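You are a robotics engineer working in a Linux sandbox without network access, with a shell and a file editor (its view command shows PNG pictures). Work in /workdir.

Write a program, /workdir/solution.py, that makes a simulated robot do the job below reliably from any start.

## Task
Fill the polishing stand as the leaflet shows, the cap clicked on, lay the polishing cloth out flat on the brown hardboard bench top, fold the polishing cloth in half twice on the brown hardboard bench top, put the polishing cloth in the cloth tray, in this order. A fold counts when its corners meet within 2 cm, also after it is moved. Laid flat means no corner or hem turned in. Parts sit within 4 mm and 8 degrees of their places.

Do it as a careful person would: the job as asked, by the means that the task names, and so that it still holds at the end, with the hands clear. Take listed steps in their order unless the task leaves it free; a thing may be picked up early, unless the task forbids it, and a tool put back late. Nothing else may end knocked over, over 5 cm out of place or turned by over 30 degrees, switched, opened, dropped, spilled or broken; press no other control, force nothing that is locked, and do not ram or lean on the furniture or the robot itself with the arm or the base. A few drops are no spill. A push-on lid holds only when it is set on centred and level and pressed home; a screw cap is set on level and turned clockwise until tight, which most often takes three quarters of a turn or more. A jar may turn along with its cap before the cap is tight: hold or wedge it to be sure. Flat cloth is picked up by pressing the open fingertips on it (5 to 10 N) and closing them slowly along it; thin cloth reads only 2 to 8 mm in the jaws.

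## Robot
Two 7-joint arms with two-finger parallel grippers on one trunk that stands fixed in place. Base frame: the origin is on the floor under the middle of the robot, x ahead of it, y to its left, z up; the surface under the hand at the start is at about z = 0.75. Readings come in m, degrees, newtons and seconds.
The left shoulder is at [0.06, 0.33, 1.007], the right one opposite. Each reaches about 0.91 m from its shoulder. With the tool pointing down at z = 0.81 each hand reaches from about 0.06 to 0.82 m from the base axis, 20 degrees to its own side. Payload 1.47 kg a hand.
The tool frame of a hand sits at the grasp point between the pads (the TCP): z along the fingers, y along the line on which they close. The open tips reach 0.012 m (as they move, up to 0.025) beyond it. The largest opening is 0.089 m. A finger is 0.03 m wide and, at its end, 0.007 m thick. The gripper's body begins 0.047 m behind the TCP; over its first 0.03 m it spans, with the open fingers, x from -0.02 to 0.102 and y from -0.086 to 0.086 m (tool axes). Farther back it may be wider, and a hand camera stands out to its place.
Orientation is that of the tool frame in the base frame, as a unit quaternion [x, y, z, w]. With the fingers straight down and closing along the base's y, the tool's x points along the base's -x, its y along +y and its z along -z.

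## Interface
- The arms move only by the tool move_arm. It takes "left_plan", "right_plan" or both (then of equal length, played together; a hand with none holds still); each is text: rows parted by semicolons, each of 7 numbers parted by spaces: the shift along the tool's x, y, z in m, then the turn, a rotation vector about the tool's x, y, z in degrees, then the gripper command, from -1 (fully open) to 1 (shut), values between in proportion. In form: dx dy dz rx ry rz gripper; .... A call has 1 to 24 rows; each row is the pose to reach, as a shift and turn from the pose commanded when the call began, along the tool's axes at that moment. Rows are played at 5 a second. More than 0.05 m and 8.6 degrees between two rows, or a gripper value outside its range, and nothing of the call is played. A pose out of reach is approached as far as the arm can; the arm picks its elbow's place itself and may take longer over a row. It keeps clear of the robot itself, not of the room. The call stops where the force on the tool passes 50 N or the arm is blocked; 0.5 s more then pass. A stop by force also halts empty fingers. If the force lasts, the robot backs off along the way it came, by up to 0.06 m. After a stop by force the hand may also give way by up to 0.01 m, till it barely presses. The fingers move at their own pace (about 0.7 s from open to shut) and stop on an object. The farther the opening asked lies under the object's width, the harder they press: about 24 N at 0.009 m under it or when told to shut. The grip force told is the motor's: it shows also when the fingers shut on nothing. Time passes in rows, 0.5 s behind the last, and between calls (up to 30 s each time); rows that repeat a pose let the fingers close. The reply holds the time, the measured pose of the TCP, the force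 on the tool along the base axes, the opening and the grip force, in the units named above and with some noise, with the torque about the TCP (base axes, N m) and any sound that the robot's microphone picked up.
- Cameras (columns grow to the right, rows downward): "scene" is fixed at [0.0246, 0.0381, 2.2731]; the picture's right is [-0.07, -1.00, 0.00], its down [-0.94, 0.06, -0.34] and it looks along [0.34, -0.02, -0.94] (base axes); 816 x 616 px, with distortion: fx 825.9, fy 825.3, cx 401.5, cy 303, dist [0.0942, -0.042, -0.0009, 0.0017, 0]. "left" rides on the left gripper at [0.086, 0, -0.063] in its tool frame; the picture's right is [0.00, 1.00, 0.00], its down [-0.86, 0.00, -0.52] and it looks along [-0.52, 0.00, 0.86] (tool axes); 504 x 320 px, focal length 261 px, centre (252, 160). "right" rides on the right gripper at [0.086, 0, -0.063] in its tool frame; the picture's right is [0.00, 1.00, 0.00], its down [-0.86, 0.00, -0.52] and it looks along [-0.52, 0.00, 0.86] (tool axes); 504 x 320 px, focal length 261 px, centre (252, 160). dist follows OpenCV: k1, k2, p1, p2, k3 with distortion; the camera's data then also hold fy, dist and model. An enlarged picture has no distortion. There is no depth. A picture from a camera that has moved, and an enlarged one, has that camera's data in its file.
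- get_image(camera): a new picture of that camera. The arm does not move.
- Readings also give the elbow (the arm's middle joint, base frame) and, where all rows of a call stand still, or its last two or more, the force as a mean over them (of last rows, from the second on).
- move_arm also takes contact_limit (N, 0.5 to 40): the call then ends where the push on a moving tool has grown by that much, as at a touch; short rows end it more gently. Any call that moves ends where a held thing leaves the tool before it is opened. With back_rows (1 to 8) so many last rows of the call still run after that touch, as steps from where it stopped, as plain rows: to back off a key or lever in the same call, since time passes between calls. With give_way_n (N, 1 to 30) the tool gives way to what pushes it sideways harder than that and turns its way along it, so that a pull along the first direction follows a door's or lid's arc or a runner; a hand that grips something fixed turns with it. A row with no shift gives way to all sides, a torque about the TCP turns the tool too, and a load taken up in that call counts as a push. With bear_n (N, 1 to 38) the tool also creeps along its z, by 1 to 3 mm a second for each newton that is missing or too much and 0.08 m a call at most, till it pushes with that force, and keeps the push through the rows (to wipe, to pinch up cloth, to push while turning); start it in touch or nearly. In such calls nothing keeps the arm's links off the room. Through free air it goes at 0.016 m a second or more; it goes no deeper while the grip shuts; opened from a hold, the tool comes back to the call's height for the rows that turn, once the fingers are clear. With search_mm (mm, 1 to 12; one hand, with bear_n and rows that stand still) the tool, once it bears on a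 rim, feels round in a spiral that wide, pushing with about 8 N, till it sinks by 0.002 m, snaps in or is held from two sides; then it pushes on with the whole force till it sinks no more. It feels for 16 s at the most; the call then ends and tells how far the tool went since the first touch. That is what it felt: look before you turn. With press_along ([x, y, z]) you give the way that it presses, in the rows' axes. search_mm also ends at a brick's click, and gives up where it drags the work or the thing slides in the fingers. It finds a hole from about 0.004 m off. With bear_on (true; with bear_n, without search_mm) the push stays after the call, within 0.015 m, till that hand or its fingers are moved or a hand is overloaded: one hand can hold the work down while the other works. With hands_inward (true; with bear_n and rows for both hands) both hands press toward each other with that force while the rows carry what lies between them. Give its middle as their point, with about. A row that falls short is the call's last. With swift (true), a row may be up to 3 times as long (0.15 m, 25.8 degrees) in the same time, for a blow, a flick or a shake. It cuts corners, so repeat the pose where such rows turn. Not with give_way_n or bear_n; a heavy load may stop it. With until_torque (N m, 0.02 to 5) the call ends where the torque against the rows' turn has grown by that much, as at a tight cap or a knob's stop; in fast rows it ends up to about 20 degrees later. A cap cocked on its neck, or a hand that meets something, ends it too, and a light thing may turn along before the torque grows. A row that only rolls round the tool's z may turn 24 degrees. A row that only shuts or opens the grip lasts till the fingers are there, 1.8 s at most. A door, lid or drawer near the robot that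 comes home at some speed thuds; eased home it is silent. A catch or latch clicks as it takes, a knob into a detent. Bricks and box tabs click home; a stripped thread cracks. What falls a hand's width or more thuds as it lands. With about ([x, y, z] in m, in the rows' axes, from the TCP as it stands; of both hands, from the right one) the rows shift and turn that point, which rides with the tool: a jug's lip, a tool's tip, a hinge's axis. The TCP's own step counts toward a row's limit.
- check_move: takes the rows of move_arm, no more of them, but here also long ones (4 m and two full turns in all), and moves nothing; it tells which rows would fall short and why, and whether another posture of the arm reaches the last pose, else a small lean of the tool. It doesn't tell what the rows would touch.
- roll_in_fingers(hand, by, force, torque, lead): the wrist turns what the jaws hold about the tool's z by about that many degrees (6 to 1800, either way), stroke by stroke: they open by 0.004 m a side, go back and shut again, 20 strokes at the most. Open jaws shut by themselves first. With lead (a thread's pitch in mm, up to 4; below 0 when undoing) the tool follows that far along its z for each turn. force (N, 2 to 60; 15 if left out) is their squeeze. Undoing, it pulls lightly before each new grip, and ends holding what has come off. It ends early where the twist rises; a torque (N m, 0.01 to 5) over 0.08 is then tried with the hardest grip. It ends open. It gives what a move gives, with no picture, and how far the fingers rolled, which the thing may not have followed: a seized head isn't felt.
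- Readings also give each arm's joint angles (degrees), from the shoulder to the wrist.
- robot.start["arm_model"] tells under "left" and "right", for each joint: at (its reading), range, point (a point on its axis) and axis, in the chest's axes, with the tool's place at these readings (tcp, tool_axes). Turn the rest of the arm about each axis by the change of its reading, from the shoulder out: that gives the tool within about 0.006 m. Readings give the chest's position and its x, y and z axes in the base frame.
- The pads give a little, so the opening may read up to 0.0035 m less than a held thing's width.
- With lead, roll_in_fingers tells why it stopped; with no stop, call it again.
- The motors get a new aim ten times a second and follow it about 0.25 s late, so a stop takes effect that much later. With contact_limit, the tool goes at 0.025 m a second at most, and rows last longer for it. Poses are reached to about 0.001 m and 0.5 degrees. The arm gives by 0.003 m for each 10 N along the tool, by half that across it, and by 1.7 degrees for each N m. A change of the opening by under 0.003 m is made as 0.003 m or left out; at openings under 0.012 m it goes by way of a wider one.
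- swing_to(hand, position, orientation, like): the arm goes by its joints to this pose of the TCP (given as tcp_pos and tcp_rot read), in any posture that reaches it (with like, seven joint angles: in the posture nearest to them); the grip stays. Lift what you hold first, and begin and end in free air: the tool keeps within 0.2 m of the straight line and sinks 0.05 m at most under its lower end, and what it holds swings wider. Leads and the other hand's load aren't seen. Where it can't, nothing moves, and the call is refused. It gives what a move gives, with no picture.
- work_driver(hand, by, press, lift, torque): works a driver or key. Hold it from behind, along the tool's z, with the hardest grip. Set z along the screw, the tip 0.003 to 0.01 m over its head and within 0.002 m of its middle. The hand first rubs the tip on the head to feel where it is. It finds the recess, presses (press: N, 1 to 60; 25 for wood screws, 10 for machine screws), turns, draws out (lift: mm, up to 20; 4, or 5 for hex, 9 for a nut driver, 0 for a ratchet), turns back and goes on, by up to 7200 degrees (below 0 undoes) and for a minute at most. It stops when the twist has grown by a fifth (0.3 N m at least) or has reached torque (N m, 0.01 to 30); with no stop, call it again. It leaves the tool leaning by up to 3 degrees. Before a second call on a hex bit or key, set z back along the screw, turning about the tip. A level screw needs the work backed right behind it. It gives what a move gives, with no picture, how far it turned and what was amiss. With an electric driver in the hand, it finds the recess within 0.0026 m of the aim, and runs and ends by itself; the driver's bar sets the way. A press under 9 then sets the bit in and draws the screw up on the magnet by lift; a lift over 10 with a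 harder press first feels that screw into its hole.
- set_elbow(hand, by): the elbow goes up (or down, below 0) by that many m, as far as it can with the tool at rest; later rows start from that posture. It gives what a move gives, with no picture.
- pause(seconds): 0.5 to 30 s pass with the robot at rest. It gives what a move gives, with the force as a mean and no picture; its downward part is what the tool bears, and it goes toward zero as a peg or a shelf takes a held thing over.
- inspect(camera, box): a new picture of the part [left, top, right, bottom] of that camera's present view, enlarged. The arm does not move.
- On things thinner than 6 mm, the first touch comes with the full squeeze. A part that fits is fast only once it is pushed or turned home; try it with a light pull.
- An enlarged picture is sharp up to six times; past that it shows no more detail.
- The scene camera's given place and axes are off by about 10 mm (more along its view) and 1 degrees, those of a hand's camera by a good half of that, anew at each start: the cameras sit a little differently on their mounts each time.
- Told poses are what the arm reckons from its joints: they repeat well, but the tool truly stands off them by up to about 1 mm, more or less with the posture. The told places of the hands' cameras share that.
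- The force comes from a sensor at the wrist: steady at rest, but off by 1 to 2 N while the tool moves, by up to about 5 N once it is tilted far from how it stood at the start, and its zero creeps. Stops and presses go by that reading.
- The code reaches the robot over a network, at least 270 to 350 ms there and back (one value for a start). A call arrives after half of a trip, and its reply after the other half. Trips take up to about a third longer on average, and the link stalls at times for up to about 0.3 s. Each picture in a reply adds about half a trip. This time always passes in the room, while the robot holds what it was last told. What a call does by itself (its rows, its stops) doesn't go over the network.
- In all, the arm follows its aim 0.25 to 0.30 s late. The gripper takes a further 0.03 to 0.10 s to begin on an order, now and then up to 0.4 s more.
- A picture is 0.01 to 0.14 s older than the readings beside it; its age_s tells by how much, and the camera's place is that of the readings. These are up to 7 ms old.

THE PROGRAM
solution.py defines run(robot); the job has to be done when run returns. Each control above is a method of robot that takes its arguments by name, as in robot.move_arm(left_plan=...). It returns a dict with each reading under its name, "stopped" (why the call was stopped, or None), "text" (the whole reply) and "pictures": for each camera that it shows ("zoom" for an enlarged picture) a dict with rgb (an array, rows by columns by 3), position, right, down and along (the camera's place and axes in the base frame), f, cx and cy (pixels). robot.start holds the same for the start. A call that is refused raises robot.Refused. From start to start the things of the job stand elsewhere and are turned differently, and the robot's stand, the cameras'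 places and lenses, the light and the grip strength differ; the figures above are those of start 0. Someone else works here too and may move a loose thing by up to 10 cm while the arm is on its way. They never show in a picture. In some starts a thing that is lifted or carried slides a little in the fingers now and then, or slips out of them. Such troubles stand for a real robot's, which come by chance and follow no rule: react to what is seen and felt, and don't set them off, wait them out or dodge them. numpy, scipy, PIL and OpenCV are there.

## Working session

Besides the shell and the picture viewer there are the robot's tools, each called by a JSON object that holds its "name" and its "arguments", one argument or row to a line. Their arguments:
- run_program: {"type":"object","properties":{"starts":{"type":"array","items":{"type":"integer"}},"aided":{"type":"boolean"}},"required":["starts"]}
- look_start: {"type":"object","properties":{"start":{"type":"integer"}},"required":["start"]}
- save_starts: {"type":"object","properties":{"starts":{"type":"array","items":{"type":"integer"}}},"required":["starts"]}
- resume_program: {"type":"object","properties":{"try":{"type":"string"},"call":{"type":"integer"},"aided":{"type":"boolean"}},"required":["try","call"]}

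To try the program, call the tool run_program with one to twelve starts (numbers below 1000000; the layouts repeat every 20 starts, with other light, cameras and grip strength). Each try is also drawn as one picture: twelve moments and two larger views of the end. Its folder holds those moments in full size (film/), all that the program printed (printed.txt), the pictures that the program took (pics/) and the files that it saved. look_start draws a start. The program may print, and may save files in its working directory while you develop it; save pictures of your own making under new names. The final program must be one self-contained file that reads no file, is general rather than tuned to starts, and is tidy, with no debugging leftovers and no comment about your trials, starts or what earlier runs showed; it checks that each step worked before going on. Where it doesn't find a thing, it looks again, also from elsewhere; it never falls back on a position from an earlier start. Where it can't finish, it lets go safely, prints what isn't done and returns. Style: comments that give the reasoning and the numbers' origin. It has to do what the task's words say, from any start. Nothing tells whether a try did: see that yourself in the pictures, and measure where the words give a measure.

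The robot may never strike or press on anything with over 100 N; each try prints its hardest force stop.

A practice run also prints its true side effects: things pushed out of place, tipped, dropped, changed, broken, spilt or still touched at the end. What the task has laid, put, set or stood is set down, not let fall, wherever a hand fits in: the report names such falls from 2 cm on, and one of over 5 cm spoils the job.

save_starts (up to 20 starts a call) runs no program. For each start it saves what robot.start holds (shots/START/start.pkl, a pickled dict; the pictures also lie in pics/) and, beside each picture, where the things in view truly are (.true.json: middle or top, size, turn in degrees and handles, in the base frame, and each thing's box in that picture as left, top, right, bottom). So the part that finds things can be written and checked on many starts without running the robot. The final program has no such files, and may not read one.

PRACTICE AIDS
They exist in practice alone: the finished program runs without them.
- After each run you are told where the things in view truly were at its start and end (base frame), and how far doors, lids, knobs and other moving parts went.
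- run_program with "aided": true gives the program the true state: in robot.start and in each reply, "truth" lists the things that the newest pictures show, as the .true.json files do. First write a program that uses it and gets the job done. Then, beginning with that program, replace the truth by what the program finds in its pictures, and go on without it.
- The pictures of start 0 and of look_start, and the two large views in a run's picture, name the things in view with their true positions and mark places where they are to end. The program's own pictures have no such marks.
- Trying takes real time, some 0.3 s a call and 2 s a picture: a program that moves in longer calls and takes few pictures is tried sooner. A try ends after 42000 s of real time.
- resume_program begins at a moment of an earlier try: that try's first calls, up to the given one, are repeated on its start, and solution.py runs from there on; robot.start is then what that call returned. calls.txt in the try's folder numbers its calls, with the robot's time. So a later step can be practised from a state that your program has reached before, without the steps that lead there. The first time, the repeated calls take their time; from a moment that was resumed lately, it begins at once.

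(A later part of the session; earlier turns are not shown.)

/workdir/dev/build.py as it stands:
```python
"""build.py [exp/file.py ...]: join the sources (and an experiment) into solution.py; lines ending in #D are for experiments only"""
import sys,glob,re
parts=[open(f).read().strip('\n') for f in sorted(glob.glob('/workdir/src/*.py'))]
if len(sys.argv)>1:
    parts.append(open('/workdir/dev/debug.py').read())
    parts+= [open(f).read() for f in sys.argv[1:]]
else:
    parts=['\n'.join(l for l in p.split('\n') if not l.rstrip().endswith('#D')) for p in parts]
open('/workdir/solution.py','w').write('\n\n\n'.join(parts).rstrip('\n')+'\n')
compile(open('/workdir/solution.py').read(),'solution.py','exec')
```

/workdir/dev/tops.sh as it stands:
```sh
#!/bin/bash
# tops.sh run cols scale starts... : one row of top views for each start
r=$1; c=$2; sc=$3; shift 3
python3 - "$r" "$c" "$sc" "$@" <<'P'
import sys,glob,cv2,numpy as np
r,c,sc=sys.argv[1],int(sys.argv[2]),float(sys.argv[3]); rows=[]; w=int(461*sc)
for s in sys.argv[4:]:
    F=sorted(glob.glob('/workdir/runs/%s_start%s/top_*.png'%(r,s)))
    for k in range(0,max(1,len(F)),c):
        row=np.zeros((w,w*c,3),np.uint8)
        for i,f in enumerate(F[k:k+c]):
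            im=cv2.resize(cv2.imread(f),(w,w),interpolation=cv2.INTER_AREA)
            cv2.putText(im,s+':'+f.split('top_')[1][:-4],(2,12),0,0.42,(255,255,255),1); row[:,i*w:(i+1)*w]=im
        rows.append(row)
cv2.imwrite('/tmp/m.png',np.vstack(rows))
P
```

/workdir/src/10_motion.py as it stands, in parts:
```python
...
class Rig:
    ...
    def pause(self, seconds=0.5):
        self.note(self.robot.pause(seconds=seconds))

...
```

View /tmp/m.png

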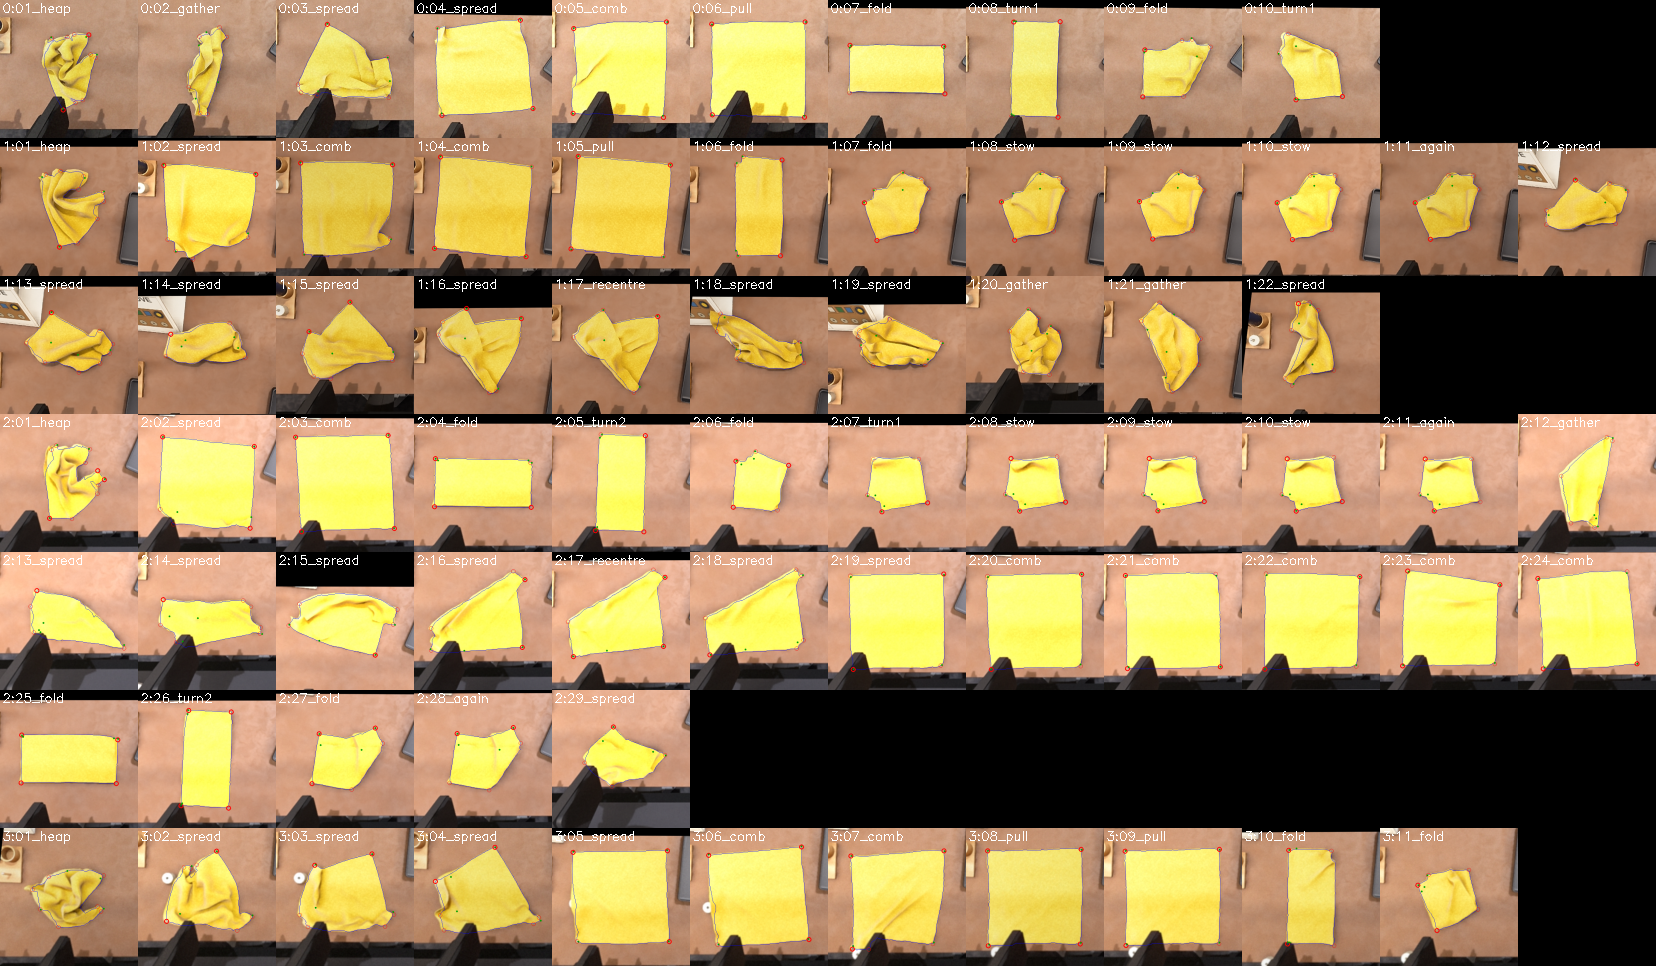

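```bash
cd /workdir && for n in 0 1 2 3 4 5 10 11; do echo "=== $n"; awk '/^  fold angle/{p=1} /^  (spread|gather|comb|pull|tidy)/{p=0} p' runs/018_start$n/log.txt | grep -v "differs\|^tray\|landed" | sed -e 's/whole True flat False//; s/flaws.*//; s/ t=[0-9]* n=/ n=/' | cut -c1-190 | head -${H:-26}; done | head -150
```

```text
=== 0
  fold angle -0 to 0 start 0.230 [-90.1239  89.8761] [0. 0.] [0.4571 0.1486] [ 0.4565 -0.1264]
   pinch l w 2.4 r w 2.8
   lifted 0.0024 0.0028
   taut at 283 pull 0.2 w 2.4 2.8
   laid None 0.0024 0.0028
LOOK fold n=332 r=50 area 0.511 sides 313 159 318 159 diag 351 356 box 163 320 wav 5  
  TRUE open 0.51 top 19 sides 312 9 315 7 diag 316 311 at [[77, -158, 3], [79, 154, 6], [72, 158, 1], [70, -157, 1]]
  turn by 91 False
   swivelled left None [0.5 0.4 5.7]
LOOK turn1 n=342 r=51 area 0.496 sides 319 155 307 156 diag 351 348 box 320 159 wav 7  
  TRUE open 0.51 top 18 sides 311 9 314 7 diag 315 310 at [[161, 71, 3], [-150, 79, 6], [-154, 72, 1], [160, 64, 1]]
  fold angle -2 to 0 start 0.230 [ 88.0489 -91.9511] [-3. -3.] [0.5451 0.0621] [ 0.5414 -0.0488]
   pinch l w 14.8 r w 8.0
   lifted 0.0148 0.0056
   taut at 111 pull 3.0 w 14.8 3.6
   SHORT 0.200 ['left hand out of reach, approached as far as the arm can: row 12 (row 12: joint 1 at its end (1 is at the shoulder); short by 0.006 m and 1.0 degrees)']
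   SHORT 0.268 ['left hand out of reach, approached as far as the arm can: row 1 (row 1: joint 1 at its end (1 is at the shoulder); short by 0.012 m and 2.0 degrees)']
   laid None 0.0148 0.0036
LOOK fold n=357 r=56 area 0.326 sides 143 180 220 157 diag 281 203 box 198 226 wav 30  
  TRUE open 0.34 top 43 sides 10 175 64 165 diag 176 160 at [[55, 96, 2], [65, 93, 1], [42, -80, 1], [103, -62, 10]]
  turn by 99 False
   swivelled left None [ 0.2 -0.9  5.2]
LOOK turn1 n=368 r=57 area 0.327 sides 142 182 224 156 diag 283 203 box 230 195 wav 33  
  TRUE open 0.34 top 39 sides 10 177 64 167 diag 178 163 at [[-102, 42, 2], [-101, 52, 1], [76, 51, 1], [51, 109, 9]]
  scoop h -0.4 w 13.6
  trailed None 0.014
=== 1
  fold angle 86 to 90 start 0.230 [-4.3984 -4.3984] [0. 0.] [0.3415 0.0507] [0.6173 0.0295]
   pinch l w 2.7 r w 2.5
   lifted 0.0027 0.0025
   taut at 284 pull 2.2 w 2.7 2.5
   laid None 0.0027 0.0025
LOOK fold n=311 r=43 area 0.520 sides 320 154 304 141 diag 338 352 box 333 161 wav 25  
  TRUE open 0.52 top 19 sides 29 310 18 316 diag 332 293 at [[170, 56, 1], [148, 75, 2], [-162, 71, 1], [-145, 78, 3]]
  fold angle 3 to 15 start 0.230 [ 93.2859 -86.7141] [-3. -3.] [0.5067 0.0866] [ 0.5134 -0.0291]
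   pinch l w 12.0 r w 7.3
   lifted 0.012 0.006
   taut at 118 pull 1.5 w 11.5 6.0
   laid None 0.012 0.0067
LOOK fold n=326 r=48 area 0.323 sides 135 176 207 134 diag 254 198 box 199 225 wav 43  
  TRUE open 0.33 top 28 sides 114 59 136 53 diag 96 164 at [[57, 78, 1], [115, -19, 17], [58, -18, 1], [16, 111, 1]]
  scoop h -0.3 w 3.5
LOOK stow n=338 r=49 area 0.315 sides 133 178 209 135 diag 255 199 box 199 222 wav 41  
  TRUE open 0.32 top 41 sides 115 56 135 47 diag 91 161 at [[46, 74, 1], [111, -17, 29], [62, -16, 1], [18, 112, 1]]
  scoop h 0.0 w 2.7
LOOK stow n=350 r=50 area 0.316 sides 136 177 212 133 diag 255 201 box 196 220 wav 37  
  TRUE open 0.32 top 43 sides 111 54 136 52 diag 86 162 at [[46, 68, 2], [109, -19, 31], [64, -16, 1], [19, 112, 1]]
  scoop h -0.3 w 4.0
LOOK stow n=362 r=52 area 0.312 sides 135 184 215 133 diag 259 203 box 195 219 wav 36  
  TRUE open 0.32 top 40 sides 110 44 137 48 diag 89 155 at [[31, 68, 4], [103, -10, 32], [72, -11, 1], [14, 113, 1]]
LOOK again n=365 r=52 area 0.312 sides 135 178 215 133 diag 257 200 box 195 218 wav 36  
  TRUE open 0.32 top 40 sides 110 44 137 48 diag 89 155 at [[31, 68, 4], [103, -10, 32], [72, -11, 1], [14, 113, 1]]
=== 2
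  fold angle 2 to 0 start 0.230 [-88.4342  91.5658] [0. 0.] [0.4157 0.1881] [ 0.4233 -0.0901]
   pinch l w 2.3 r w 2.3
   lifted 0.0023 0.0023
   taut at 285 pull 0.5 w 2.3 2.3
   laid None 0.0023 0.0023
LOOK fold n=282 r=38 area 0.525 sides 158 308 161 323 diag 359 348 box 162 325 wav 13  
  TRUE open 0.52 top 19 sides 310 14 313 10 diag 321 302 at [[83, 158, 3], [77, -152, 3], [69, -163, 1], [77, 150, 1]]
  turn by 91 True
  steer by 91 angle -45 half 0.09 [-45. -45.] [-0.0006 -0.035 ]
   slid None [1.7 1.2 3.3] [-1.1 -0.7  2.7]
LOOK turn2 n=291 r=39 area 0.522 sides 322 155 306 162 diag 344 359 box 324 162 wav 15  
  TRUE open 0.52 top 16 sides 308 13 310 10 diag 320 299 at [[-155, 85, 3], [153, 72, 3], [164, 65, 1], [-146, 81, 1]]
  fold angle 1 to 0 start 0.230 [ 91.4961 -88.5039] [-3. -3.] [0.4374 0.1147] [ 0.4405 -0.0031]
   pinch l w 14.8 r w 5.6
   lifted 0.0148 0.0043
   taut at 117 pull 5.3 w 14.8 4.3
   laid None 0.0148 0.0043
LOOK fold n=305 r=44 area 0.283 sides 154 176 155 149 diag 215 233 box 194 175 wav 37  
  TRUE open 0.3 top 37 sides 20 64 25 58 diag 70 46 at [[74, 76, 1], [62, 60, 4], [106, 14, 2], [81, 18, 1]]
  turn by 106 False
   swivelled left None [0.3 0.8 5.2]
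LOOK turn1 n=315 r=45 area 0.290 sides 156 150 153 178 diag 216 234 box 179 193 wav 37  
  TRUE open 0.3 top 37 sides 20 65 25 58 diag 69 47 at [[-94, 52, 1], [-76, 43, 4], [-42, 98, 2], [-40, 73, 1]]
  scoop h -0.0 w 3.6
LOOK stow n=327 r=46 area 0.280 sides 156 154 154 178 diag 220 233 box 176 192 wav 37  
  TRUE open 0.29 top 39 sides 29 71 25 60 diag 70 52 at [[-93, 52, 1], [-71, 34, 4], [-40, 98, 2], [-37, 73, 1]]
=== 3
  fold angle 90 to 90 start 0.230 [0.139 0.139] [0. 0.] [0.2622 0.1411] [0.5382 0.1418]
   pinch l w 2.8 r w 2.3
   lifted 0.0028 0.0023
   taut at 283 pull 1.4 w 2.8 2.3
   laid None 0.0028 0.0023
LOOK fold n=571 r=84 area 0.505 sides 317 143 312 157 diag 353 344 box 321 163 wav 12  
  TRUE open 0.51 top 26 sides 314 25 309 6 diag 308 315 at [[-151, 78, 7], [162, 49, 3], [157, 73, 1], [-152, 72, 5]]
  fold angle -2 to 15 start 0.230 [ 88.4511 -91.5489] [-3. -3.] [0.4453 0.1711] [0.4422 0.0561]
   pinch l w 5.3 r w 3.9
   lifted 0.0053 0.0037
   taut at 117 pull 1.5 w 5.3 3.7
   laid None 0.0048 0.0039
LOOK fold n=586 r=90 area 0.283 sides 154 136 178 165 diag 230 217 box 187 178 wav 22  
  TRUE open 0.3 top 34 sides 18 24 45 40 diag 21 57 at [[35, 82, 1], [20, 91, 3], [41, 102, 1], [74, 72, 1]]
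  scoop h -0.2 w 5.3
  trailed None 0.0037
right mount [ 0.0025  0.0012 -0.0131  0.0126  0.0007  0.002 ] 182
right mount [ 0.0029  0.0004 -0.0135  0.0103 -0.0004  0.0008] 210
right mount [ 0.0026  0.0007 -0.013   0.011   0.0004  0.0021] 171
Traceback (most recent call last):
  File "solution.py", line 2916, in run
    cloth_job(place,VAR[n])
    ~~~~~~~~~^^^^^^^^^^^^^^
  File "solution.py", line 2892, in cloth_job
    place.look_at_tray(); return
    ~~~~~~~~~~~~~~~~~~^^
=== 4
  fold angle 91 to 90 start 0.230 [0.5911 0.5911] [0. 0.] [0.3458 0.0414] [0.63   0.0443]
   pinch l w 2.3 r w 6.1
   lifted 0.0023 0.0023
   taut at 289 pull 2.2 w 2.3 2.3
   laid None 0.0023 0.0023
LOOK fold n=569 r=66 area 0.494 sides 326 153 310 152 diag 354 351 box 331 155 wav 5  
  TRUE open 0.48 top 20 sides 313 6 313 13 diag 313 313 at [[157, 67, 1], [-156, 68, 5], [-156, 73, 8], [157, 80, 3]]
  fold angle 0 to 30 start 0.230 [ 90.1053 -89.8947] [-3. -3.] [0.5736 0.1147] [0.5738 0.0057]
   pinch l w 14.7 r w 14.1
   lifted 0.0145 0.0141
   taut at 108 pull 4.2 w 14.5 14.1
   laid None 0.0145 0.0141
LOOK fold n=583 r=71 area 0.342 sides 147 205 190 165 diag 285 208 box 191 253 wav 48  
  TRUE open 0.35 top 35 sides 100 160 26 201 diag 190 158 at [[141, -39, 1], [41, -45, 1], [30, 115, 1], [5, 109, 3]]
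LOOK again n=586 r=71 area 0.342 sides 147 204 190 165 diag 285 208 box 191 252 wav 48  
  TRUE open 0.35 top 35 sides 100 160 26 201 diag 190 158 at [[141, -40, 1], [41, -46, 1], [30, 114, 1], [5, 108, 3]]
  fold angle 89 to 90 start 0.230 [-0.7069 -0.7069] [0. 6.] [0.3928 0.0691] [0.6642 0.0658]
   pinch l w 2.3 r w 2.3
   lifted 0.0023 0.0023
   taut at 280 pull 0.8 w 2.3 2.3
   laid None 0.0023 0.0023
LOOK fold n=773 r=119 area 0.505 sides 330 152 314 157 diag 360 354 box 330 159 wav 6  
  TRUE open 0.5 top 20 sides 18 307 7 317 diag 317 308 at [[165, 62, 2], [156, 72, 14], [-151, 82, 6], [-152, 75, 5]]
  fold angle -3 to 30 start 0.230 [ 87.2178 -92.7822] [-3. -3.] [0.5756 0.1149] [0.5701 0.0026]
   pinch l w 14.7 r w 6.7
   lifted 0.0145 0.0036
=== 5
  fold angle -1 to 0 start 0.230 [-91.0899  88.9101] [0. 0.] [0.4919 0.1793] [ 0.4866 -0.0998]
   pinch l w 2.3 r w 2.8
   lifted 0.0023 0.0028
   taut at 285 pull 1.6 w 2.3 2.8
   laid None 0.0023 0.0028
LOOK fold n=702 r=81 area 0.522 sides 324 156 314 151 diag 353 355 box 163 326 wav 9  
  TRUE open 0.52 top 20 sides 8 313 8 311 diag 316 308 at [[74, -156, 12], [68, -153, 8], [68, 160, 1], [74, 155, 2]]
  turn by 90 False
   swivelled left None [-0.3 -0.7  5.6]
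LOOK turn1 n=713 r=82 area 0.502 sides 328 152 311 151 diag 355 352 box 326 159 wav 7  
  TRUE open 0.49 top 20 sides 8 312 7 310 diag 315 307 at [[158, 67, 12], [155, 61, 8], [-157, 72, 1], [-152, 77, 2]]
  fold angle -2 to 0 start 0.230 [ 87.5366 -92.4634] [-3. -3.] [0.5107 0.1007] [ 0.5058 -0.0113]
   pinch l w 14.7 r w 6.4
   lifted 0.0147 0.0055
   taut at 111 pull 4.5 w 14.7 5.5
```

```bash
cd /workdir && bash dev/tops.sh 018 14 0.26 6 7 8 9 11
```

```text
(no output)
```

View /tmp/m.png

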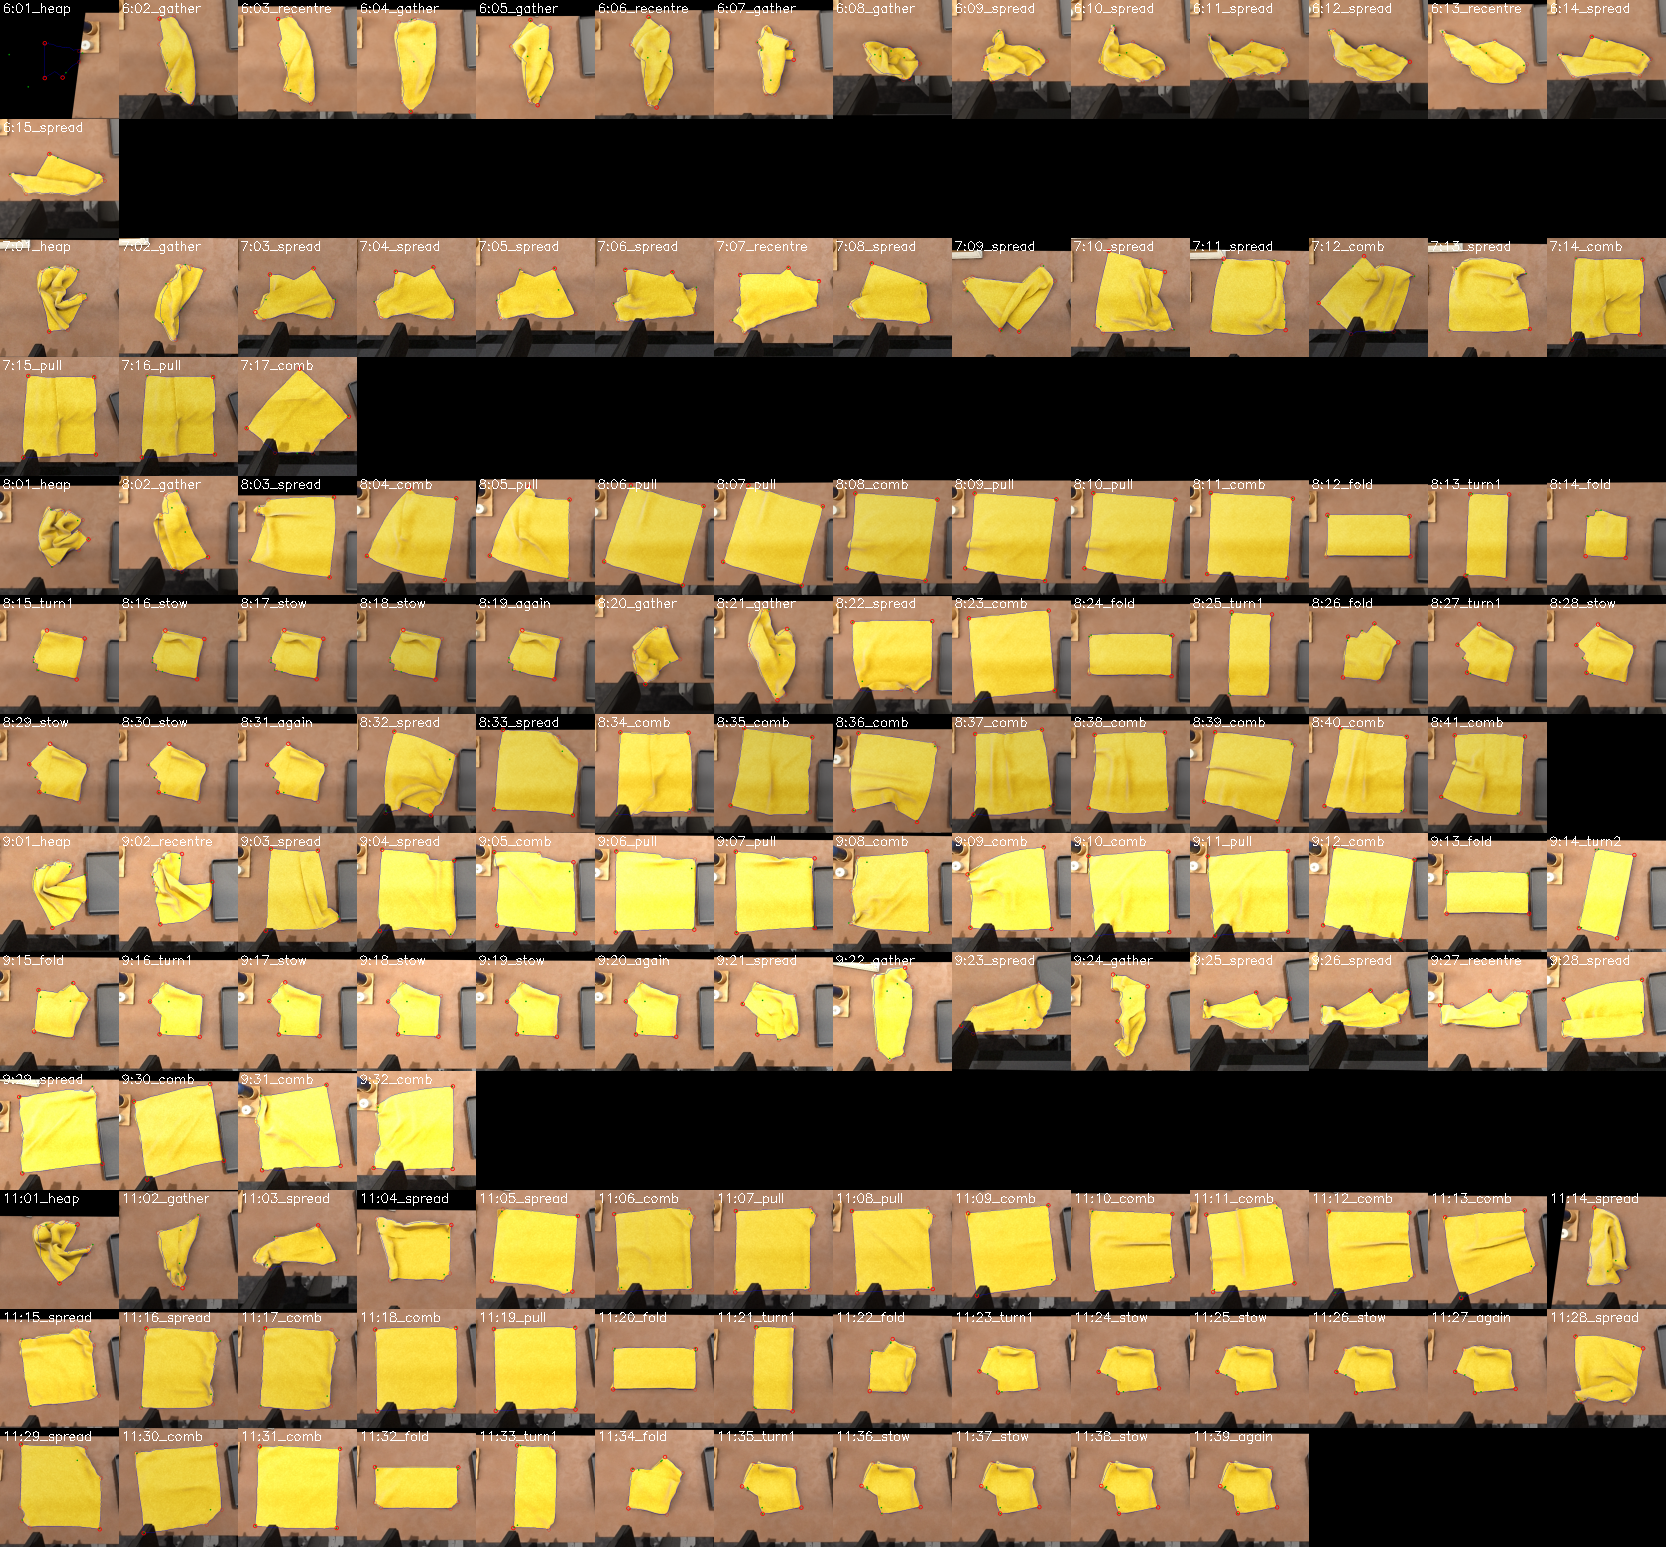

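```bash
cd /workdir && ls runs | sed 's/_start.*//' | uniq -c | tr '\n' ' '; grep -n "def fold" -A42 exp/c2.py | cut -c1-260 | head -80; grep -h "pinch\|fold" runs/01[012]_start*/log.txt | grep -A3 -i "fold2\|second\|fold 2" | cut -c1-170 | head -40
```

```text
      1 002       1 003       1 004       4 005       3 006      10 007      12 008      12 009      12 010      12 011       1 012       1 013       1 014       1 015       1 016       1 017      12 018 50:    def fold(s,sp,d,h,end,rel,w,tilt=0):
51-        """sp {arm:(xy,yaw)}; d drag direction; end: where the middle of the crease is to end"""
52-        arms=list(sp); z=s.z; m=np.mean([v[0] for v in sp.values()],0); axis=at(left_of(d),0)
53-        if not s.pinch({a:(xy,R) for a,(xy,R) in sp.items()},w): s.drop(arms); return False
54-        s.move({a:[(at(xy,z+h+0.02),R)] for a,(xy,R) in sp.items()},0.015)
55-        if len(arms)==2: s.stretch(np.linalg.norm(s.L.tip-s.R.tip)+0.012)
56-        s.peek(arms[-1],'hang'); off={a:a.tip[:2]-np.mean([b.tip[:2] for b in arms],0) for a in arms}
57-        s.lay({a:(off[a],sp[a][1]) for a in arms},d,h,end,rel,tilt); return True
58-    def lay(s,sp,d,h,end,rel,tilt=0):
59-        axis=at(left_of(d),0)
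60-        s.move({a:[(at(end+off-d*x,s.z+y),turn(axis,tilt*t)@R) for x,y,t in((h+0.035,h+0.02,0),(h+0.035,h+0.008,0),(h-0.02,h-0.025,0.2),(0.025,0.035,1),(0,0.014,1))] for a,(off,R) in sp.items()},0.018)
61-        s.release(list(sp),d,rel,0.03,0.02)
62-    def scoop(s,o,n,theta,deep,w=0.05):
63-        R=s.R; rig=s.rig; c,n,along,across=o.axes(n); v=left_of(n); P=o.points-c; band=np.abs(P@v)<0.02; m=c+n*(P[band]@n).max()
64-        R0=min((tool(heading(v)),tool(heading(-v))),key=lambda A:abs(R.twist(at(m,0),A))); A=turn(at(v,0),theta)@R0; y=A[:,1]*np.sign(A[:2,1]@n)
65-        def pose(inside,h,w): return at(m-n*inside,s.z+h+0.007*math.sin(math.radians(theta)))-y*w/2-tip_reach(w)*A[:,2],A,w
66-        rig.travel({s.L:(at(s.site+[-0.06,0.33],1.02),tool(0),OPEN)},0.9,0.048)
67-        if theta==0:
68-            if not s.pinch({R:(m-n*(0.03-0.003),A)},0.06): s.drop([R]); return
69-        else:
70-            rig.travel({R:pose(-0.008,0.06,w)},0.88,0.048); rig.go(R,*pose(-0.008,0.008,w),step=0.012); rig.go(R,*pose(-0.008,-0.004,w),step=0.002,contact_limit=2)
71-            h=R.p[2]-pose(0,0,w)[0][2]+0.0006; s.snap(R,'down')
72-            rig.follow({R:[pose(-0.008,h,w),pose(deep,h,w)]},0.008,onward=True); s.snap(R,'in')
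73-            rig.play({R:[pose(deep,h,x) for x in np.linspace(w,0.01,7)[1:]]+[(*pose(deep,h,0.008)[:2],0.0)]*2},onward=True); s.snap(R,'shut')
74-            log('  scoop h %.1f w %.1f'%(h*1000,R.width*1000),R.force)
75-        t=R.tip; s.move({R:[(at(t-at(n,0)*0.02,s.z+0.06),A),(at(t-at(n,0)*0.06,s.z+0.17),R0)]},0.015); s.peek(R,'carried'); log('  w %.1f'%(R.width*1000))
76-        s.lay({R:(np.zeros(2),R0)},n,0.145,s.spine,'air',20)
77-def run(robot):
78-    import traceback
79-    n=start_no(robot); robot=record(robot); rig=Rig(robot); L,R=rig.left,rig.right
80-    try:
81-        c=Cloth(rig,n); c.ready(); k=sorted(KNOWN).index(n)
82-        style=('edge','on','diag')[k%3]; rel=('sweep','press')[k//3%2]; log('VARIANT',k,style,rel)
83-        o=c.look('heap')
84-        for it in range(4):
85-            if not c.spread(o,style,rel,it%2==1): break
86-            o=c.look('spread%d'%it)
87-            if c.open>0.8 and all(min(np.linalg.norm(k.xy-q[:2]) for k in o.corners)<0.008 for q in c.C): break
88-        for it in range(2):
89-            if c.open<0.7 or c.open>0.97: break
90-            C,T=c.square(); c.pull(int(np.linalg.norm(C[0]-C[2])>np.linalg.norm(C[1]-C[3])),4); o=c.look('pull%d'%it)
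91-        if c.open>0.84:
92-            two=k%2==1; X,Y=np.array([1.0,0]),np.array([0,1.0]); r1=('air','sweep')[k//2%2]; log('FOLD two',two,r1)
LOOK fold2 t=320 n=140 open 0.31 top 53 area 0.32 sides 170 164 75 60 diag 102 117 flaws 2.9 1.7 1.0 2.3 1.1
  pinch r h 3.4 F 9 w 8.8 lean 0
  pinch l h 5.3 F 8 w 7.6 lean 1 r h 2.3 F 6 w 3.2 lean 1
  pinch l h 2.2 F 7 w 0.0 lean 0 r h 1.7 F 7 w 7.9 lean 1
--
LOOK fold2 t=220 n=102 open 0.32 top 46 area 0.33 sides 11 136 140 58 diag 147 54 flaws 0.8 2.8 1.8 1.3
  pinch l h 2.0 F 7 w 2.1 lean 1 r h 0.9 F 7 w 10.7 lean 0
  pinch l h 2.1 F 6 w 2.3 lean 0 r h 0.7 F 8 w 2.1 lean 1
  pinch l h 1.5 F 7 w 0.0 lean 0 r h 1.1 F 6 w 0.0 lean 1
--
LOOK fold2 t=266 n=125 open 0.27 top 21 area 0.28 sides 21 4 6 14 diag 20 7 flaws 1.4 1.1 1.5 1.4
  pinch r h 2.4 F 6 w 6.1 lean 0
  pinch l h 3.8 F 6 w 11.7 lean 1 r h 1.7 F 6 w 0.0 lean 0
  pinch l h 4.6 F 8 w 14.4 lean 0 r h 2.5 F 8 w 13.7 lean 0
--
LOOK fold2 t=282 n=136 open 0.29 top 30 area 0.30 sides 56 17 23 38 diag 41 38 flaws 1.4 1.0 1.4 1.8 2.3
  pinch r h 2.8 F 7 w 3.1 lean 0
  pinch l h 1.3 F 5 w 2.5 lean 0 r h 15.0 F 7 w 0.0 lean 0
  pinch l h 1.3 F 7 w 2.5 lean 0 r h 14.0 F 4 w 26.8 lean 0
```

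```bash
cd /workdir && sed -n 344,352p runs/018_start0/calls.txt | cut -c1-260; ls runs/018_start0 runs/018_start0/film | head -40; grep -h -A2 "fold angle" runs/018_start*/log.txt | grep -B1 "pinch" | grep pinch | awk '{print $4,$7}' | tr '\n' ';'; grep -h -A3 "fold angle" runs/018_start*/log.txt | grep pinch | awk '{print $4,$7}' | tr '\n' ';'
```

```text
344 784.0 s get_image
345 786.5 s move_arm
346 789.2 s move_arm
347 798.3 s move_arm
348 800.4 s move_arm
349 803.5 s move_arm
350 806.9 s move_arm
351 808.3 s move_arm
352 812.5 s move_arm
runs/018_start0:
calls.txt
film
film.png
log.txt
pics
printed.txt
rec.pkl
solution.py
top_01_heap.png
top_02_gather.png
top_03_spread.png
top_04_spread.png
top_05_comb.png
top_06_pull.png
top_07_fold.png
top_08_turn1.png
top_09_fold.png
top_10_turn1.png

runs/018_start0/film:
00_0s.png
01_27s.png
02_81s.png
03_106s.png
04_170s.png
05_219s.png
06_317s.png
07_399s.png
08_557s.png
09_691s.png
10_902s.png
11_968s.png
2.4 2.8;14.8 8.0;2.7 2.5;12.0 7.3;15.1 4.9;2.4 2.7;14.3 7.3;2.9 2.9;16.0 4.3;2.3 6.5;15.7 14.8;2.3 2.3;14.8 5.6;2.3 2.3;14.8 13.1;2.8 2.3;5.3 3.9;2.3 6.1;14.7 14.1;2.3 2.3;14.7 6.7;2.3 2.8;14.7 6.4;2.5 2.5;14.7 5.5;2.5 2.7;14.7 4.0;2.9 2.5;15.2 14.8;
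```

```bash
cd /workdir && sed -n 93,112p exp/c2.py | cut -c1-240; for d in runs/011_start*; do grep -A9 "LOOK fold1" $d/log.txt | grep "pinch\|LOOK fold\|FOLD" | head -4| cut -c1-130; grep "FOLD" $d/log.txt; done; grep -n "def pinch" -A14 exp/lib2.py | cut -c1-240
```

```text
            m,u,al,ac=o.axes(Y if two else X); v=left_of(u)
            if two:   # ridge along x, the left hand far
                sp={L:(m-v*(ac/2-0.02),tool(heading(-v))),R:(m+v*(ac/2-0.02),tool(heading(-v)))}
                c.fold(sp,-u,0.15,c.site-0.085*Y,r1,0.05)
            else:
                sp={L:(m+v*(ac/2-0.02),tool(heading(-v))),R:(m-v*(ac/2-0.02),tool(heading(v)))}
                c.fold(sp,-u,0.15,c.site-0.075*X,r1,0.05)
            o=c.look('fold1'); m,u,al,ac=o.axes(X if two else Y); v=left_of(u)
            if two:
                c.spine=c.site-0.04*X; sp={L:(m+v*(ac/2-0.018),tool(heading(v),-8)),R:(m-v*(ac/2-0.018),tool(heading(-v),-8))}
            else:
                c.spine=c.site-0.02*Y; sp={R:(m,tool(heading(-v)))}
            c.fold(sp,-u,0.15,c.spine,r1,0.06); o=c.look('fold2')
            for it in range(2):
                theta,deep=((40,0.02),(25,0.012),(0,0))[(k//4+it)%3]; log('CARRY',theta)
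                c.scoop(o,-u,theta,deep); o=c.look('carry%d'%it)
    except Exception:
        log(traceback.format_exc())
    log('end',rig.reply['clock'],time.process_time())
    dump('rec',REC)
FOLD2 0.06 14
FOLD2 0.06 7
FOLD2 0.075 10
FOLD2 0.06 7
FOLD2 0.075 10
FOLD2 0.06 14
FOLD2 0.075 10
FOLD2 0.06 14
FOLD2 0.06 7
FOLD2 0.075 10
63:    def pinch(s,spots,w,F=7):
64-        rig=s.rig; a0=list(spots)[-1]
65-        if s.hover(spots,w): return False
66-        s.land(spots,w,F); h={a:a.tip[2]-s.z for a in spots}; s.snap(a0,'press')
67-        rig.play({a:[(a.p,a.R,x) for x in np.linspace(a.grip,0,7)[1:]] for a in spots},onward=True,bear_n=F)
68-        log('  pinch',' '.join('%s h %.1f F %.0f w %.1f lean %.0f'%(a.name[0],h[a]*1000,a.force[2],a.width*1000,np.degrees(np.arccos(-a.R[2,2]))) for a in spots)); s.snap(a0,'shut')
69-        return all(a.width>0.0012 for a in spots)
70-    def drop(s,arms):
71-        s.rig.play({a:[(a.p+0.004*UP,a.R,0.04)]*2 for a in arms},onward=True); s.rig.follow({a:[(a.p+0.06*UP,None,None)] for a in arms},0.02,onward=True)
72-    def stretch(s,most):
73-        rig,L,R=s.rig,s.L,s.R; u=unit(at(L.p-R.p,0))
74-        for k in range(4):
75-            gap=np.linalg.norm(L.tip-R.tip)
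76-            if gap>most-0.002 or (R.force-L.force)@u>2.5: break
77-            rig.follow({L:[(L.p+(most-gap)/2*u,None,None)],R:[(R.p-(most-gap)/2*u,None,None)]},0.004,onward=True,contact_limit=1.5)
```

```bash
cd /workdir && for d in runs/011_start*; do echo "-- $d"; grep -A12 "^FOLD2" $d/log.txt | grep "FOLD2\|pinch\|LOOK\|TRUE\|taut" | head -7| sed 's/flaws.*//' | cut -c1-150; done; ls runs/011_start4 | head -70 | tr '\n' ' '
```

```text
-- runs/011_start0
-- runs/011_start1
-- runs/011_start13
-- runs/011_start15
FOLD2 0.06 14
   pinch l w 3.2 r w 4.9
LOOK fold_again t=500 n=198 area 0.510 sides 314 158 301 158 diag 349 342 wav 12 whole True flat False 
  TRUE open 0.51 top 9 sides 294 21 302 8 diag 307 290 at [[152, 73, 2], [-141, 49, 5], [-155, 65, 3], [147, 79, 1]]
FOLD2 0.06 7
   pinch l w 4.1 r w 4.3
LOOK fold_again t=532 n=208 area 0.508 sides 315 159 297 157 diag 341 347 wav 9 whole True flat False 
-- runs/011_start18
-- runs/011_start2
FOLD2 0.06 7
   pinch l w 2.9 r w 4.3
LOOK fold_again t=447 n=186 area 0.508 sides 316 152 301 157 diag 346 344 wav 10 whole True flat False 
  TRUE open 0.51 top 20 sides 312 10 299 17 diag 309 302 at [[160, 64, 1], [-152, 74, 1], [-149, 73, 11], [150, 78, 1]]
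FOLD2 0.075 10
   pinch l w 4.3 r w 3.6
LOOK fold_again t=477 n=196 area 0.503 sides 311 145 299 158 diag 338 342 wav 16 whole True flat False 
-- runs/011_start3
-- runs/011_start4
FOLD2 0.075 10
LOOK fold_again t=514 n=209 area 0.174 sides 156 116 154 106 diag 194 186 wav 6 whole False flat False 
  TRUE open 0.52 top 20 sides 310 12 309 12 diag 305 314 at [[8, 80, 1], [-261, -74, 11], [-262, -62, 9], [6, 91, 4]]
FOLD2 0.06 14
LOOK fold_again t=520 n=215 area 0.178 sides 155 117 153 108 diag 195 187 wav 5 whole False flat False 
  TRUE open 0.52 top 20 sides 310 12 309 12 diag 305 314 at [[9, 80, 1], [-260, -74, 11], [-261, -62, 9], [7, 91, 4]]
FOLD2 0.06 7
-- runs/011_start6
-- runs/011_start7
-- runs/011_start8
FOLD2 0.075 10
   pinch l w 5.5 r w 5.3
   taut at 127 pull 1.6 w 3.5 4.5
LOOK fold_again t=585 n=190 area 0.260 sides 143 145 164 146 diag 222 199 wav 22 whole True flat False 
  TRUE open 0.27 top 32 sides 14 41 31 56 diag 27 69 at [[55, 76, 1], [65, 66, 3], [35, 94, 5], [4, 98, 5]]
-- runs/011_start9
calls.txt film film.png log.txt pics printed.txt rec.pkl solution.py top_01_heap.png top_02_spread.png top_03_spread.png top_04_spread.png top_05_spread.png top_06_spread.png top_07_spread.png top_08_fold_once.png top_09_fold_again.png top_10_fold_again.png top_11_fold_again.png z_01_00_down.png z_01_01_open.png z_02_02_down.png z_02_03_open.png z_03_04_down.png z_03_05_open.png z_04_06_down.png z_04_07_open.png z_05_08_down.png z_05_09_open.png z_06_10_down.png z_06_11_open.png 
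```

```bash
cd /workdir && cp solution.py /tmp/solution_018.py && cp -r src /tmp/src_018 && cat > solution.py <<'P'
import time
def run(robot):
    print('begin', time.strftime('%H:%M:%S'))
    time.sleep(25)
    robot.pause(seconds=0.5)
    print('end', time.strftime('%H:%M:%S'))
P
```

```text
(no output)
```

{"name": "resume_program", "arguments": {
  "try": "018_start0",
  "call": 1
}}

```text
start 0: the program ran to its end; ended at 30 s after 1 calls; force stops 0; side effects: none; picture: runs/019_start0/film.png
truly, at the start (base frame, m): compound bar middle [0.443, 0.532, 0.78], turned 78.0 degrees; compound bar middle [0.61, 0.577, 0.78], turned 37.0 degrees; compound bar middle [0.295, 0.249, 0.78], turned -43.0 degrees; compound bar middle [0.41, 0.584, 0.78], turned -8.0 degrees; felt wheel middle [0.456, 0.146, 0.76], turned 99.0 degrees; felt wheel middle [0.425, 0.282, 0.76], turned 175.0 degrees; felt wheel middle [0.496, 0.576, 0.76], turned 18.0 degrees; felt wheel middle [0.351, 0.187, 0.76], turned -30.0 degrees; alloy polish middle [0.394, 0.403, 0.795], turned 81.0 degrees; polish cap middle [0.323, 0.332, 0.758], turned -37.0 degrees; polishing cloth middle [0.49, 0.036, 0.77], its own corners [[0.58, 0.094, 0.751], [0.581, -0.023, 0.751], [0.522, -0.059, 0.751], [0.341, 0.056, 0.751]], 32% lying open; brown hardboard bench top top [0.65, 0.01, 0.75], turned -90.0 degrees; polish tray top [0.58, -0.373, 0.754], turned -126.0 degrees; polishing stand middle [0.585, 0.345, 0.769], turned -90.0 degrees; cloth tray middle [0.58, -0.373, 0.765], turned -126.0 degrees
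truly, at the end (base frame, m): compound bar middle [0.443, 0.532, 0.78], turned 78.0 degrees; compound bar middle [0.61, 0.577, 0.78], turned 37.0 degrees; compound bar middle [0.295, 0.249, 0.78], turned -43.0 degrees; compound bar middle [0.41, 0.584, 0.78], turned -8.0 degrees; felt wheel middle [0.456, 0.146, 0.76], turned 99.0 degrees; felt wheel middle [0.425, 0.282, 0.76], turned 175.0 degrees; felt wheel middle [0.496, 0.576, 0.76], turned 18.0 degrees; felt wheel middle [0.351, 0.187, 0.76], turned -30.0 degrees; alloy polish middle [0.394, 0.403, 0.795], turned 81.0 degrees; polish cap middle [0.323, 0.332, 0.758], turned -37.0 degrees; polishing cloth middle [0.49, 0.036, 0.77], its own corners [[0.58, 0.094, 0.751], [0.581, -0.023, 0.751], [0.522, -0.059, 0.751], [0.341, 0.056, 0.751]], 32% lying open; brown hardboard bench top top [0.65, 0.01, 0.75], turned -90.0 degrees; polish tray top [0.58, -0.373, 0.754], turned -126.0 degrees; polishing stand middle [0.585, 0.345, 0.769], turned -90.0 degrees; cloth tray middle [0.58, -0.373, 0.765], turned -126.0 degrees
begin 01:15:36
end 01:16:33
```

{"name": "resume_program", "arguments": {
  "try": "018_start2",
  "call": 1
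}}

```text
start 2: the program ran to its end; ended at 30 s after 1 calls; force stops 0; side effects: none; picture: runs/020_start2/film.png
truly, at the start (base frame, m): compound bar middle [0.384, 0.306, 0.78], turned 156.0 degrees; compound bar middle [0.293, 0.133, 0.78], turned -13.0 degrees; compound bar middle [0.417, 0.435, 0.78], turned -173.0 degrees; compound bar middle [0.439, 0.339, 0.78], turned 47.0 degrees; felt wheel middle [0.284, 0.351, 0.76], turned 2.0 degrees; felt wheel middle [0.262, 0.441, 0.76], turned 70.0 degrees; felt wheel middle [0.357, 0.238, 0.76], turned 174.0 degrees; felt wheel middle [0.421, 0.231, 0.76], turned 72.0 degrees; alloy polish middle [0.274, 0.597, 0.795], turned 76.0 degrees; polish cap middle [0.362, 0.391, 0.758], turned -22.0 degrees; polishing cloth middle [0.411, 0.026, 0.769], its own corners [[0.511, 0.065, 0.751], [0.498, -0.041, 0.751], [0.397, -0.094, 0.751], [0.267, 0.09, 0.751]], 34% lying open; brown hardboard bench top top [0.6, 0.06, 0.75], turned -90.0 degrees; polish tray top [0.493, -0.309, 0.754], turned -114.0 degrees; cloth tray middle [0.493, -0.309, 0.765], turned -114.0 degrees; polishing stand middle [0.535, 0.395, 0.769], turned -90.0 degrees; leaflet middle [0.741, 0.331, 0.883], turned -96.0 degrees
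truly, at the end (base frame, m): compound bar middle [0.384, 0.306, 0.78], turned 156.0 degrees; compound bar middle [0.293, 0.133, 0.78], turned -13.0 degrees; compound bar middle [0.417, 0.435, 0.78], turned -173.0 degrees; compound bar middle [0.439, 0.339, 0.78], turned 47.0 degrees; felt wheel middle [0.284, 0.351, 0.76], turned 2.0 degrees; felt wheel middle [0.262, 0.441, 0.76], turned 70.0 degrees; felt wheel middle [0.357, 0.238, 0.76], turned 174.0 degrees; felt wheel middle [0.421, 0.231, 0.76], turned 72.0 degrees; alloy polish middle [0.274, 0.597, 0.795], turned 76.0 degrees; polish cap middle [0.362, 0.391, 0.758], turned -22.0 degrees; polishing cloth middle [0.411, 0.026, 0.769], its own corners [[0.511, 0.065, 0.751], [0.498, -0.041, 0.751], [0.397, -0.094, 0.751], [0.267, 0.09, 0.751]], 34% lying open; brown hardboard bench top top [0.6, 0.06, 0.75], turned -90.0 degrees; polishing stand middle [0.535, 0.395, 0.769], turned -90.0 degrees; cloth tray middle [0.493, -0.309, 0.765], turned -114.0 degrees; leaflet middle [0.741, 0.331, 0.883], turned -96.0 degrees
begin 01:17:22
end 01:18:25
```

```bash
cd /workdir; tail -n 3 runs/019*/printed.txt runs/020*/printed.txt
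```

```text
==> runs/019_start0/printed.txt <==
begin 01:15:36
end 01:16:33

==> runs/020_start2/printed.txt <==
begin 01:17:22
end 01:18:25
```

```bash
cd /workdir && python3 dev/build.py && for n in 0 3 4 5 10; do echo "=== $n"; grep -B3 -A9 "trailed" runs/018_start$n/log.txt | grep -v "differs\|right mount\|File\|\^\^" | sed -e 's/whole True flat False//; s/flaws.*//' | cut -c1-170; done; grep -h -A2 "fold angle" runs/018_start*/log.txt | grep -v differs | head -0; grep -h "spread cost\|landed" runs/018_start*/log.txt | grep -A1 "spread cost" | grep -v "^--" | paste - - | sed 's/.*) *\[\([^]]*\)\] \[[^]]*\] \[[^]]*\]/\1/' | grep -v "^0\. 0\.\s" | cut -c1-80 | head -24
```

```text
=== 0
  TRUE open 0.34 top 39 sides 10 177 64 167 diag 178 163 at [[-102, 42, 2], [-101, 52, 1], [76, 51, 1], [51, 109, 9]]
  scoop h -0.4 w 13.6
  trailed None 0.014
tray [ 0.58  -0.376] 55.00000000000001 0.0
tray [ 0.582 -0.38 ] 55.00000000000001 0.0
tray [ 0.582 -0.38 ] 55.00000000000001 0.0
tray [ 0.58 -0.38] 55.00000000000001 0.0
Traceback (most recent call last):
=== 3
  TRUE open 0.3 top 34 sides 18 24 45 40 diag 21 57 at [[35, 82, 1], [20, 91, 3], [41, 102, 1], [74, 72, 1]]
  scoop h -0.2 w 5.3
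  trailed None 0.0037
tray [ 0.54  -0.212] 85.0 0.0
tray [ 0.54  -0.212] 85.0 0.0
tray [ 0.542 -0.212] 85.0 0.0
tray [ 0.54  -0.212] 85.0 0.0
Traceback (most recent call last):
=== 4
  TRUE open 0.27 top 34 sides 36 15 44 30 diag 39 44 at [[64, 89, 3], [32, 101, 15], [27, 101, 1], [50, 63, 1]]
  scoop h 0.3 w 4.8
  trailed None 0.0044
Traceback (most recent call last):
=== 5
  TRUE open 0.32 top 39 sides 88 20 95 20 diag 100 85 at [[-82, 45, 10], [-9, 94, 17], [1, 100, 1], [-86, 62, 1]]
  scoop h -0.0 w 6.4
  trailed None 0.0023
tray [ 0.486 -0.286] 15.000000000000002 0.0
tray [ 0.486 -0.286] 15.000000000000002 0.0
tray [ 0.484 -0.286] 19.999999999999996 0.0
tray [ 0.484 -0.288] 19.999999999999996 0.0
Traceback (most recent call last):
=== 10
  TRUE open 0.3 top 35 sides 58 3 65 26 diag 58 64 at [[53, 89, 1], [96, 50, 1], [98, 52, 2], [44, 80, 24]]
  scoop h -0.2 w 4.9
  trailed None 0.0024
tray [ 0.638 -0.374] 80.0 0.0
tray [ 0.638 -0.376] 80.0 0.0
tray [ 0.638 -0.378] 80.0 0.0
tray [ 0.64  -0.376] 80.0 0.0
Traceback (most recent call last):
0. 6.	   landed l h 3.4 F 9 r h 3.6 F 7
0. 6.	   landed l h 1.9 F 7 r h 3.1 F 6
 0. 12.	   landed l h 1.7 F 9 r h 5.8 F 6
```

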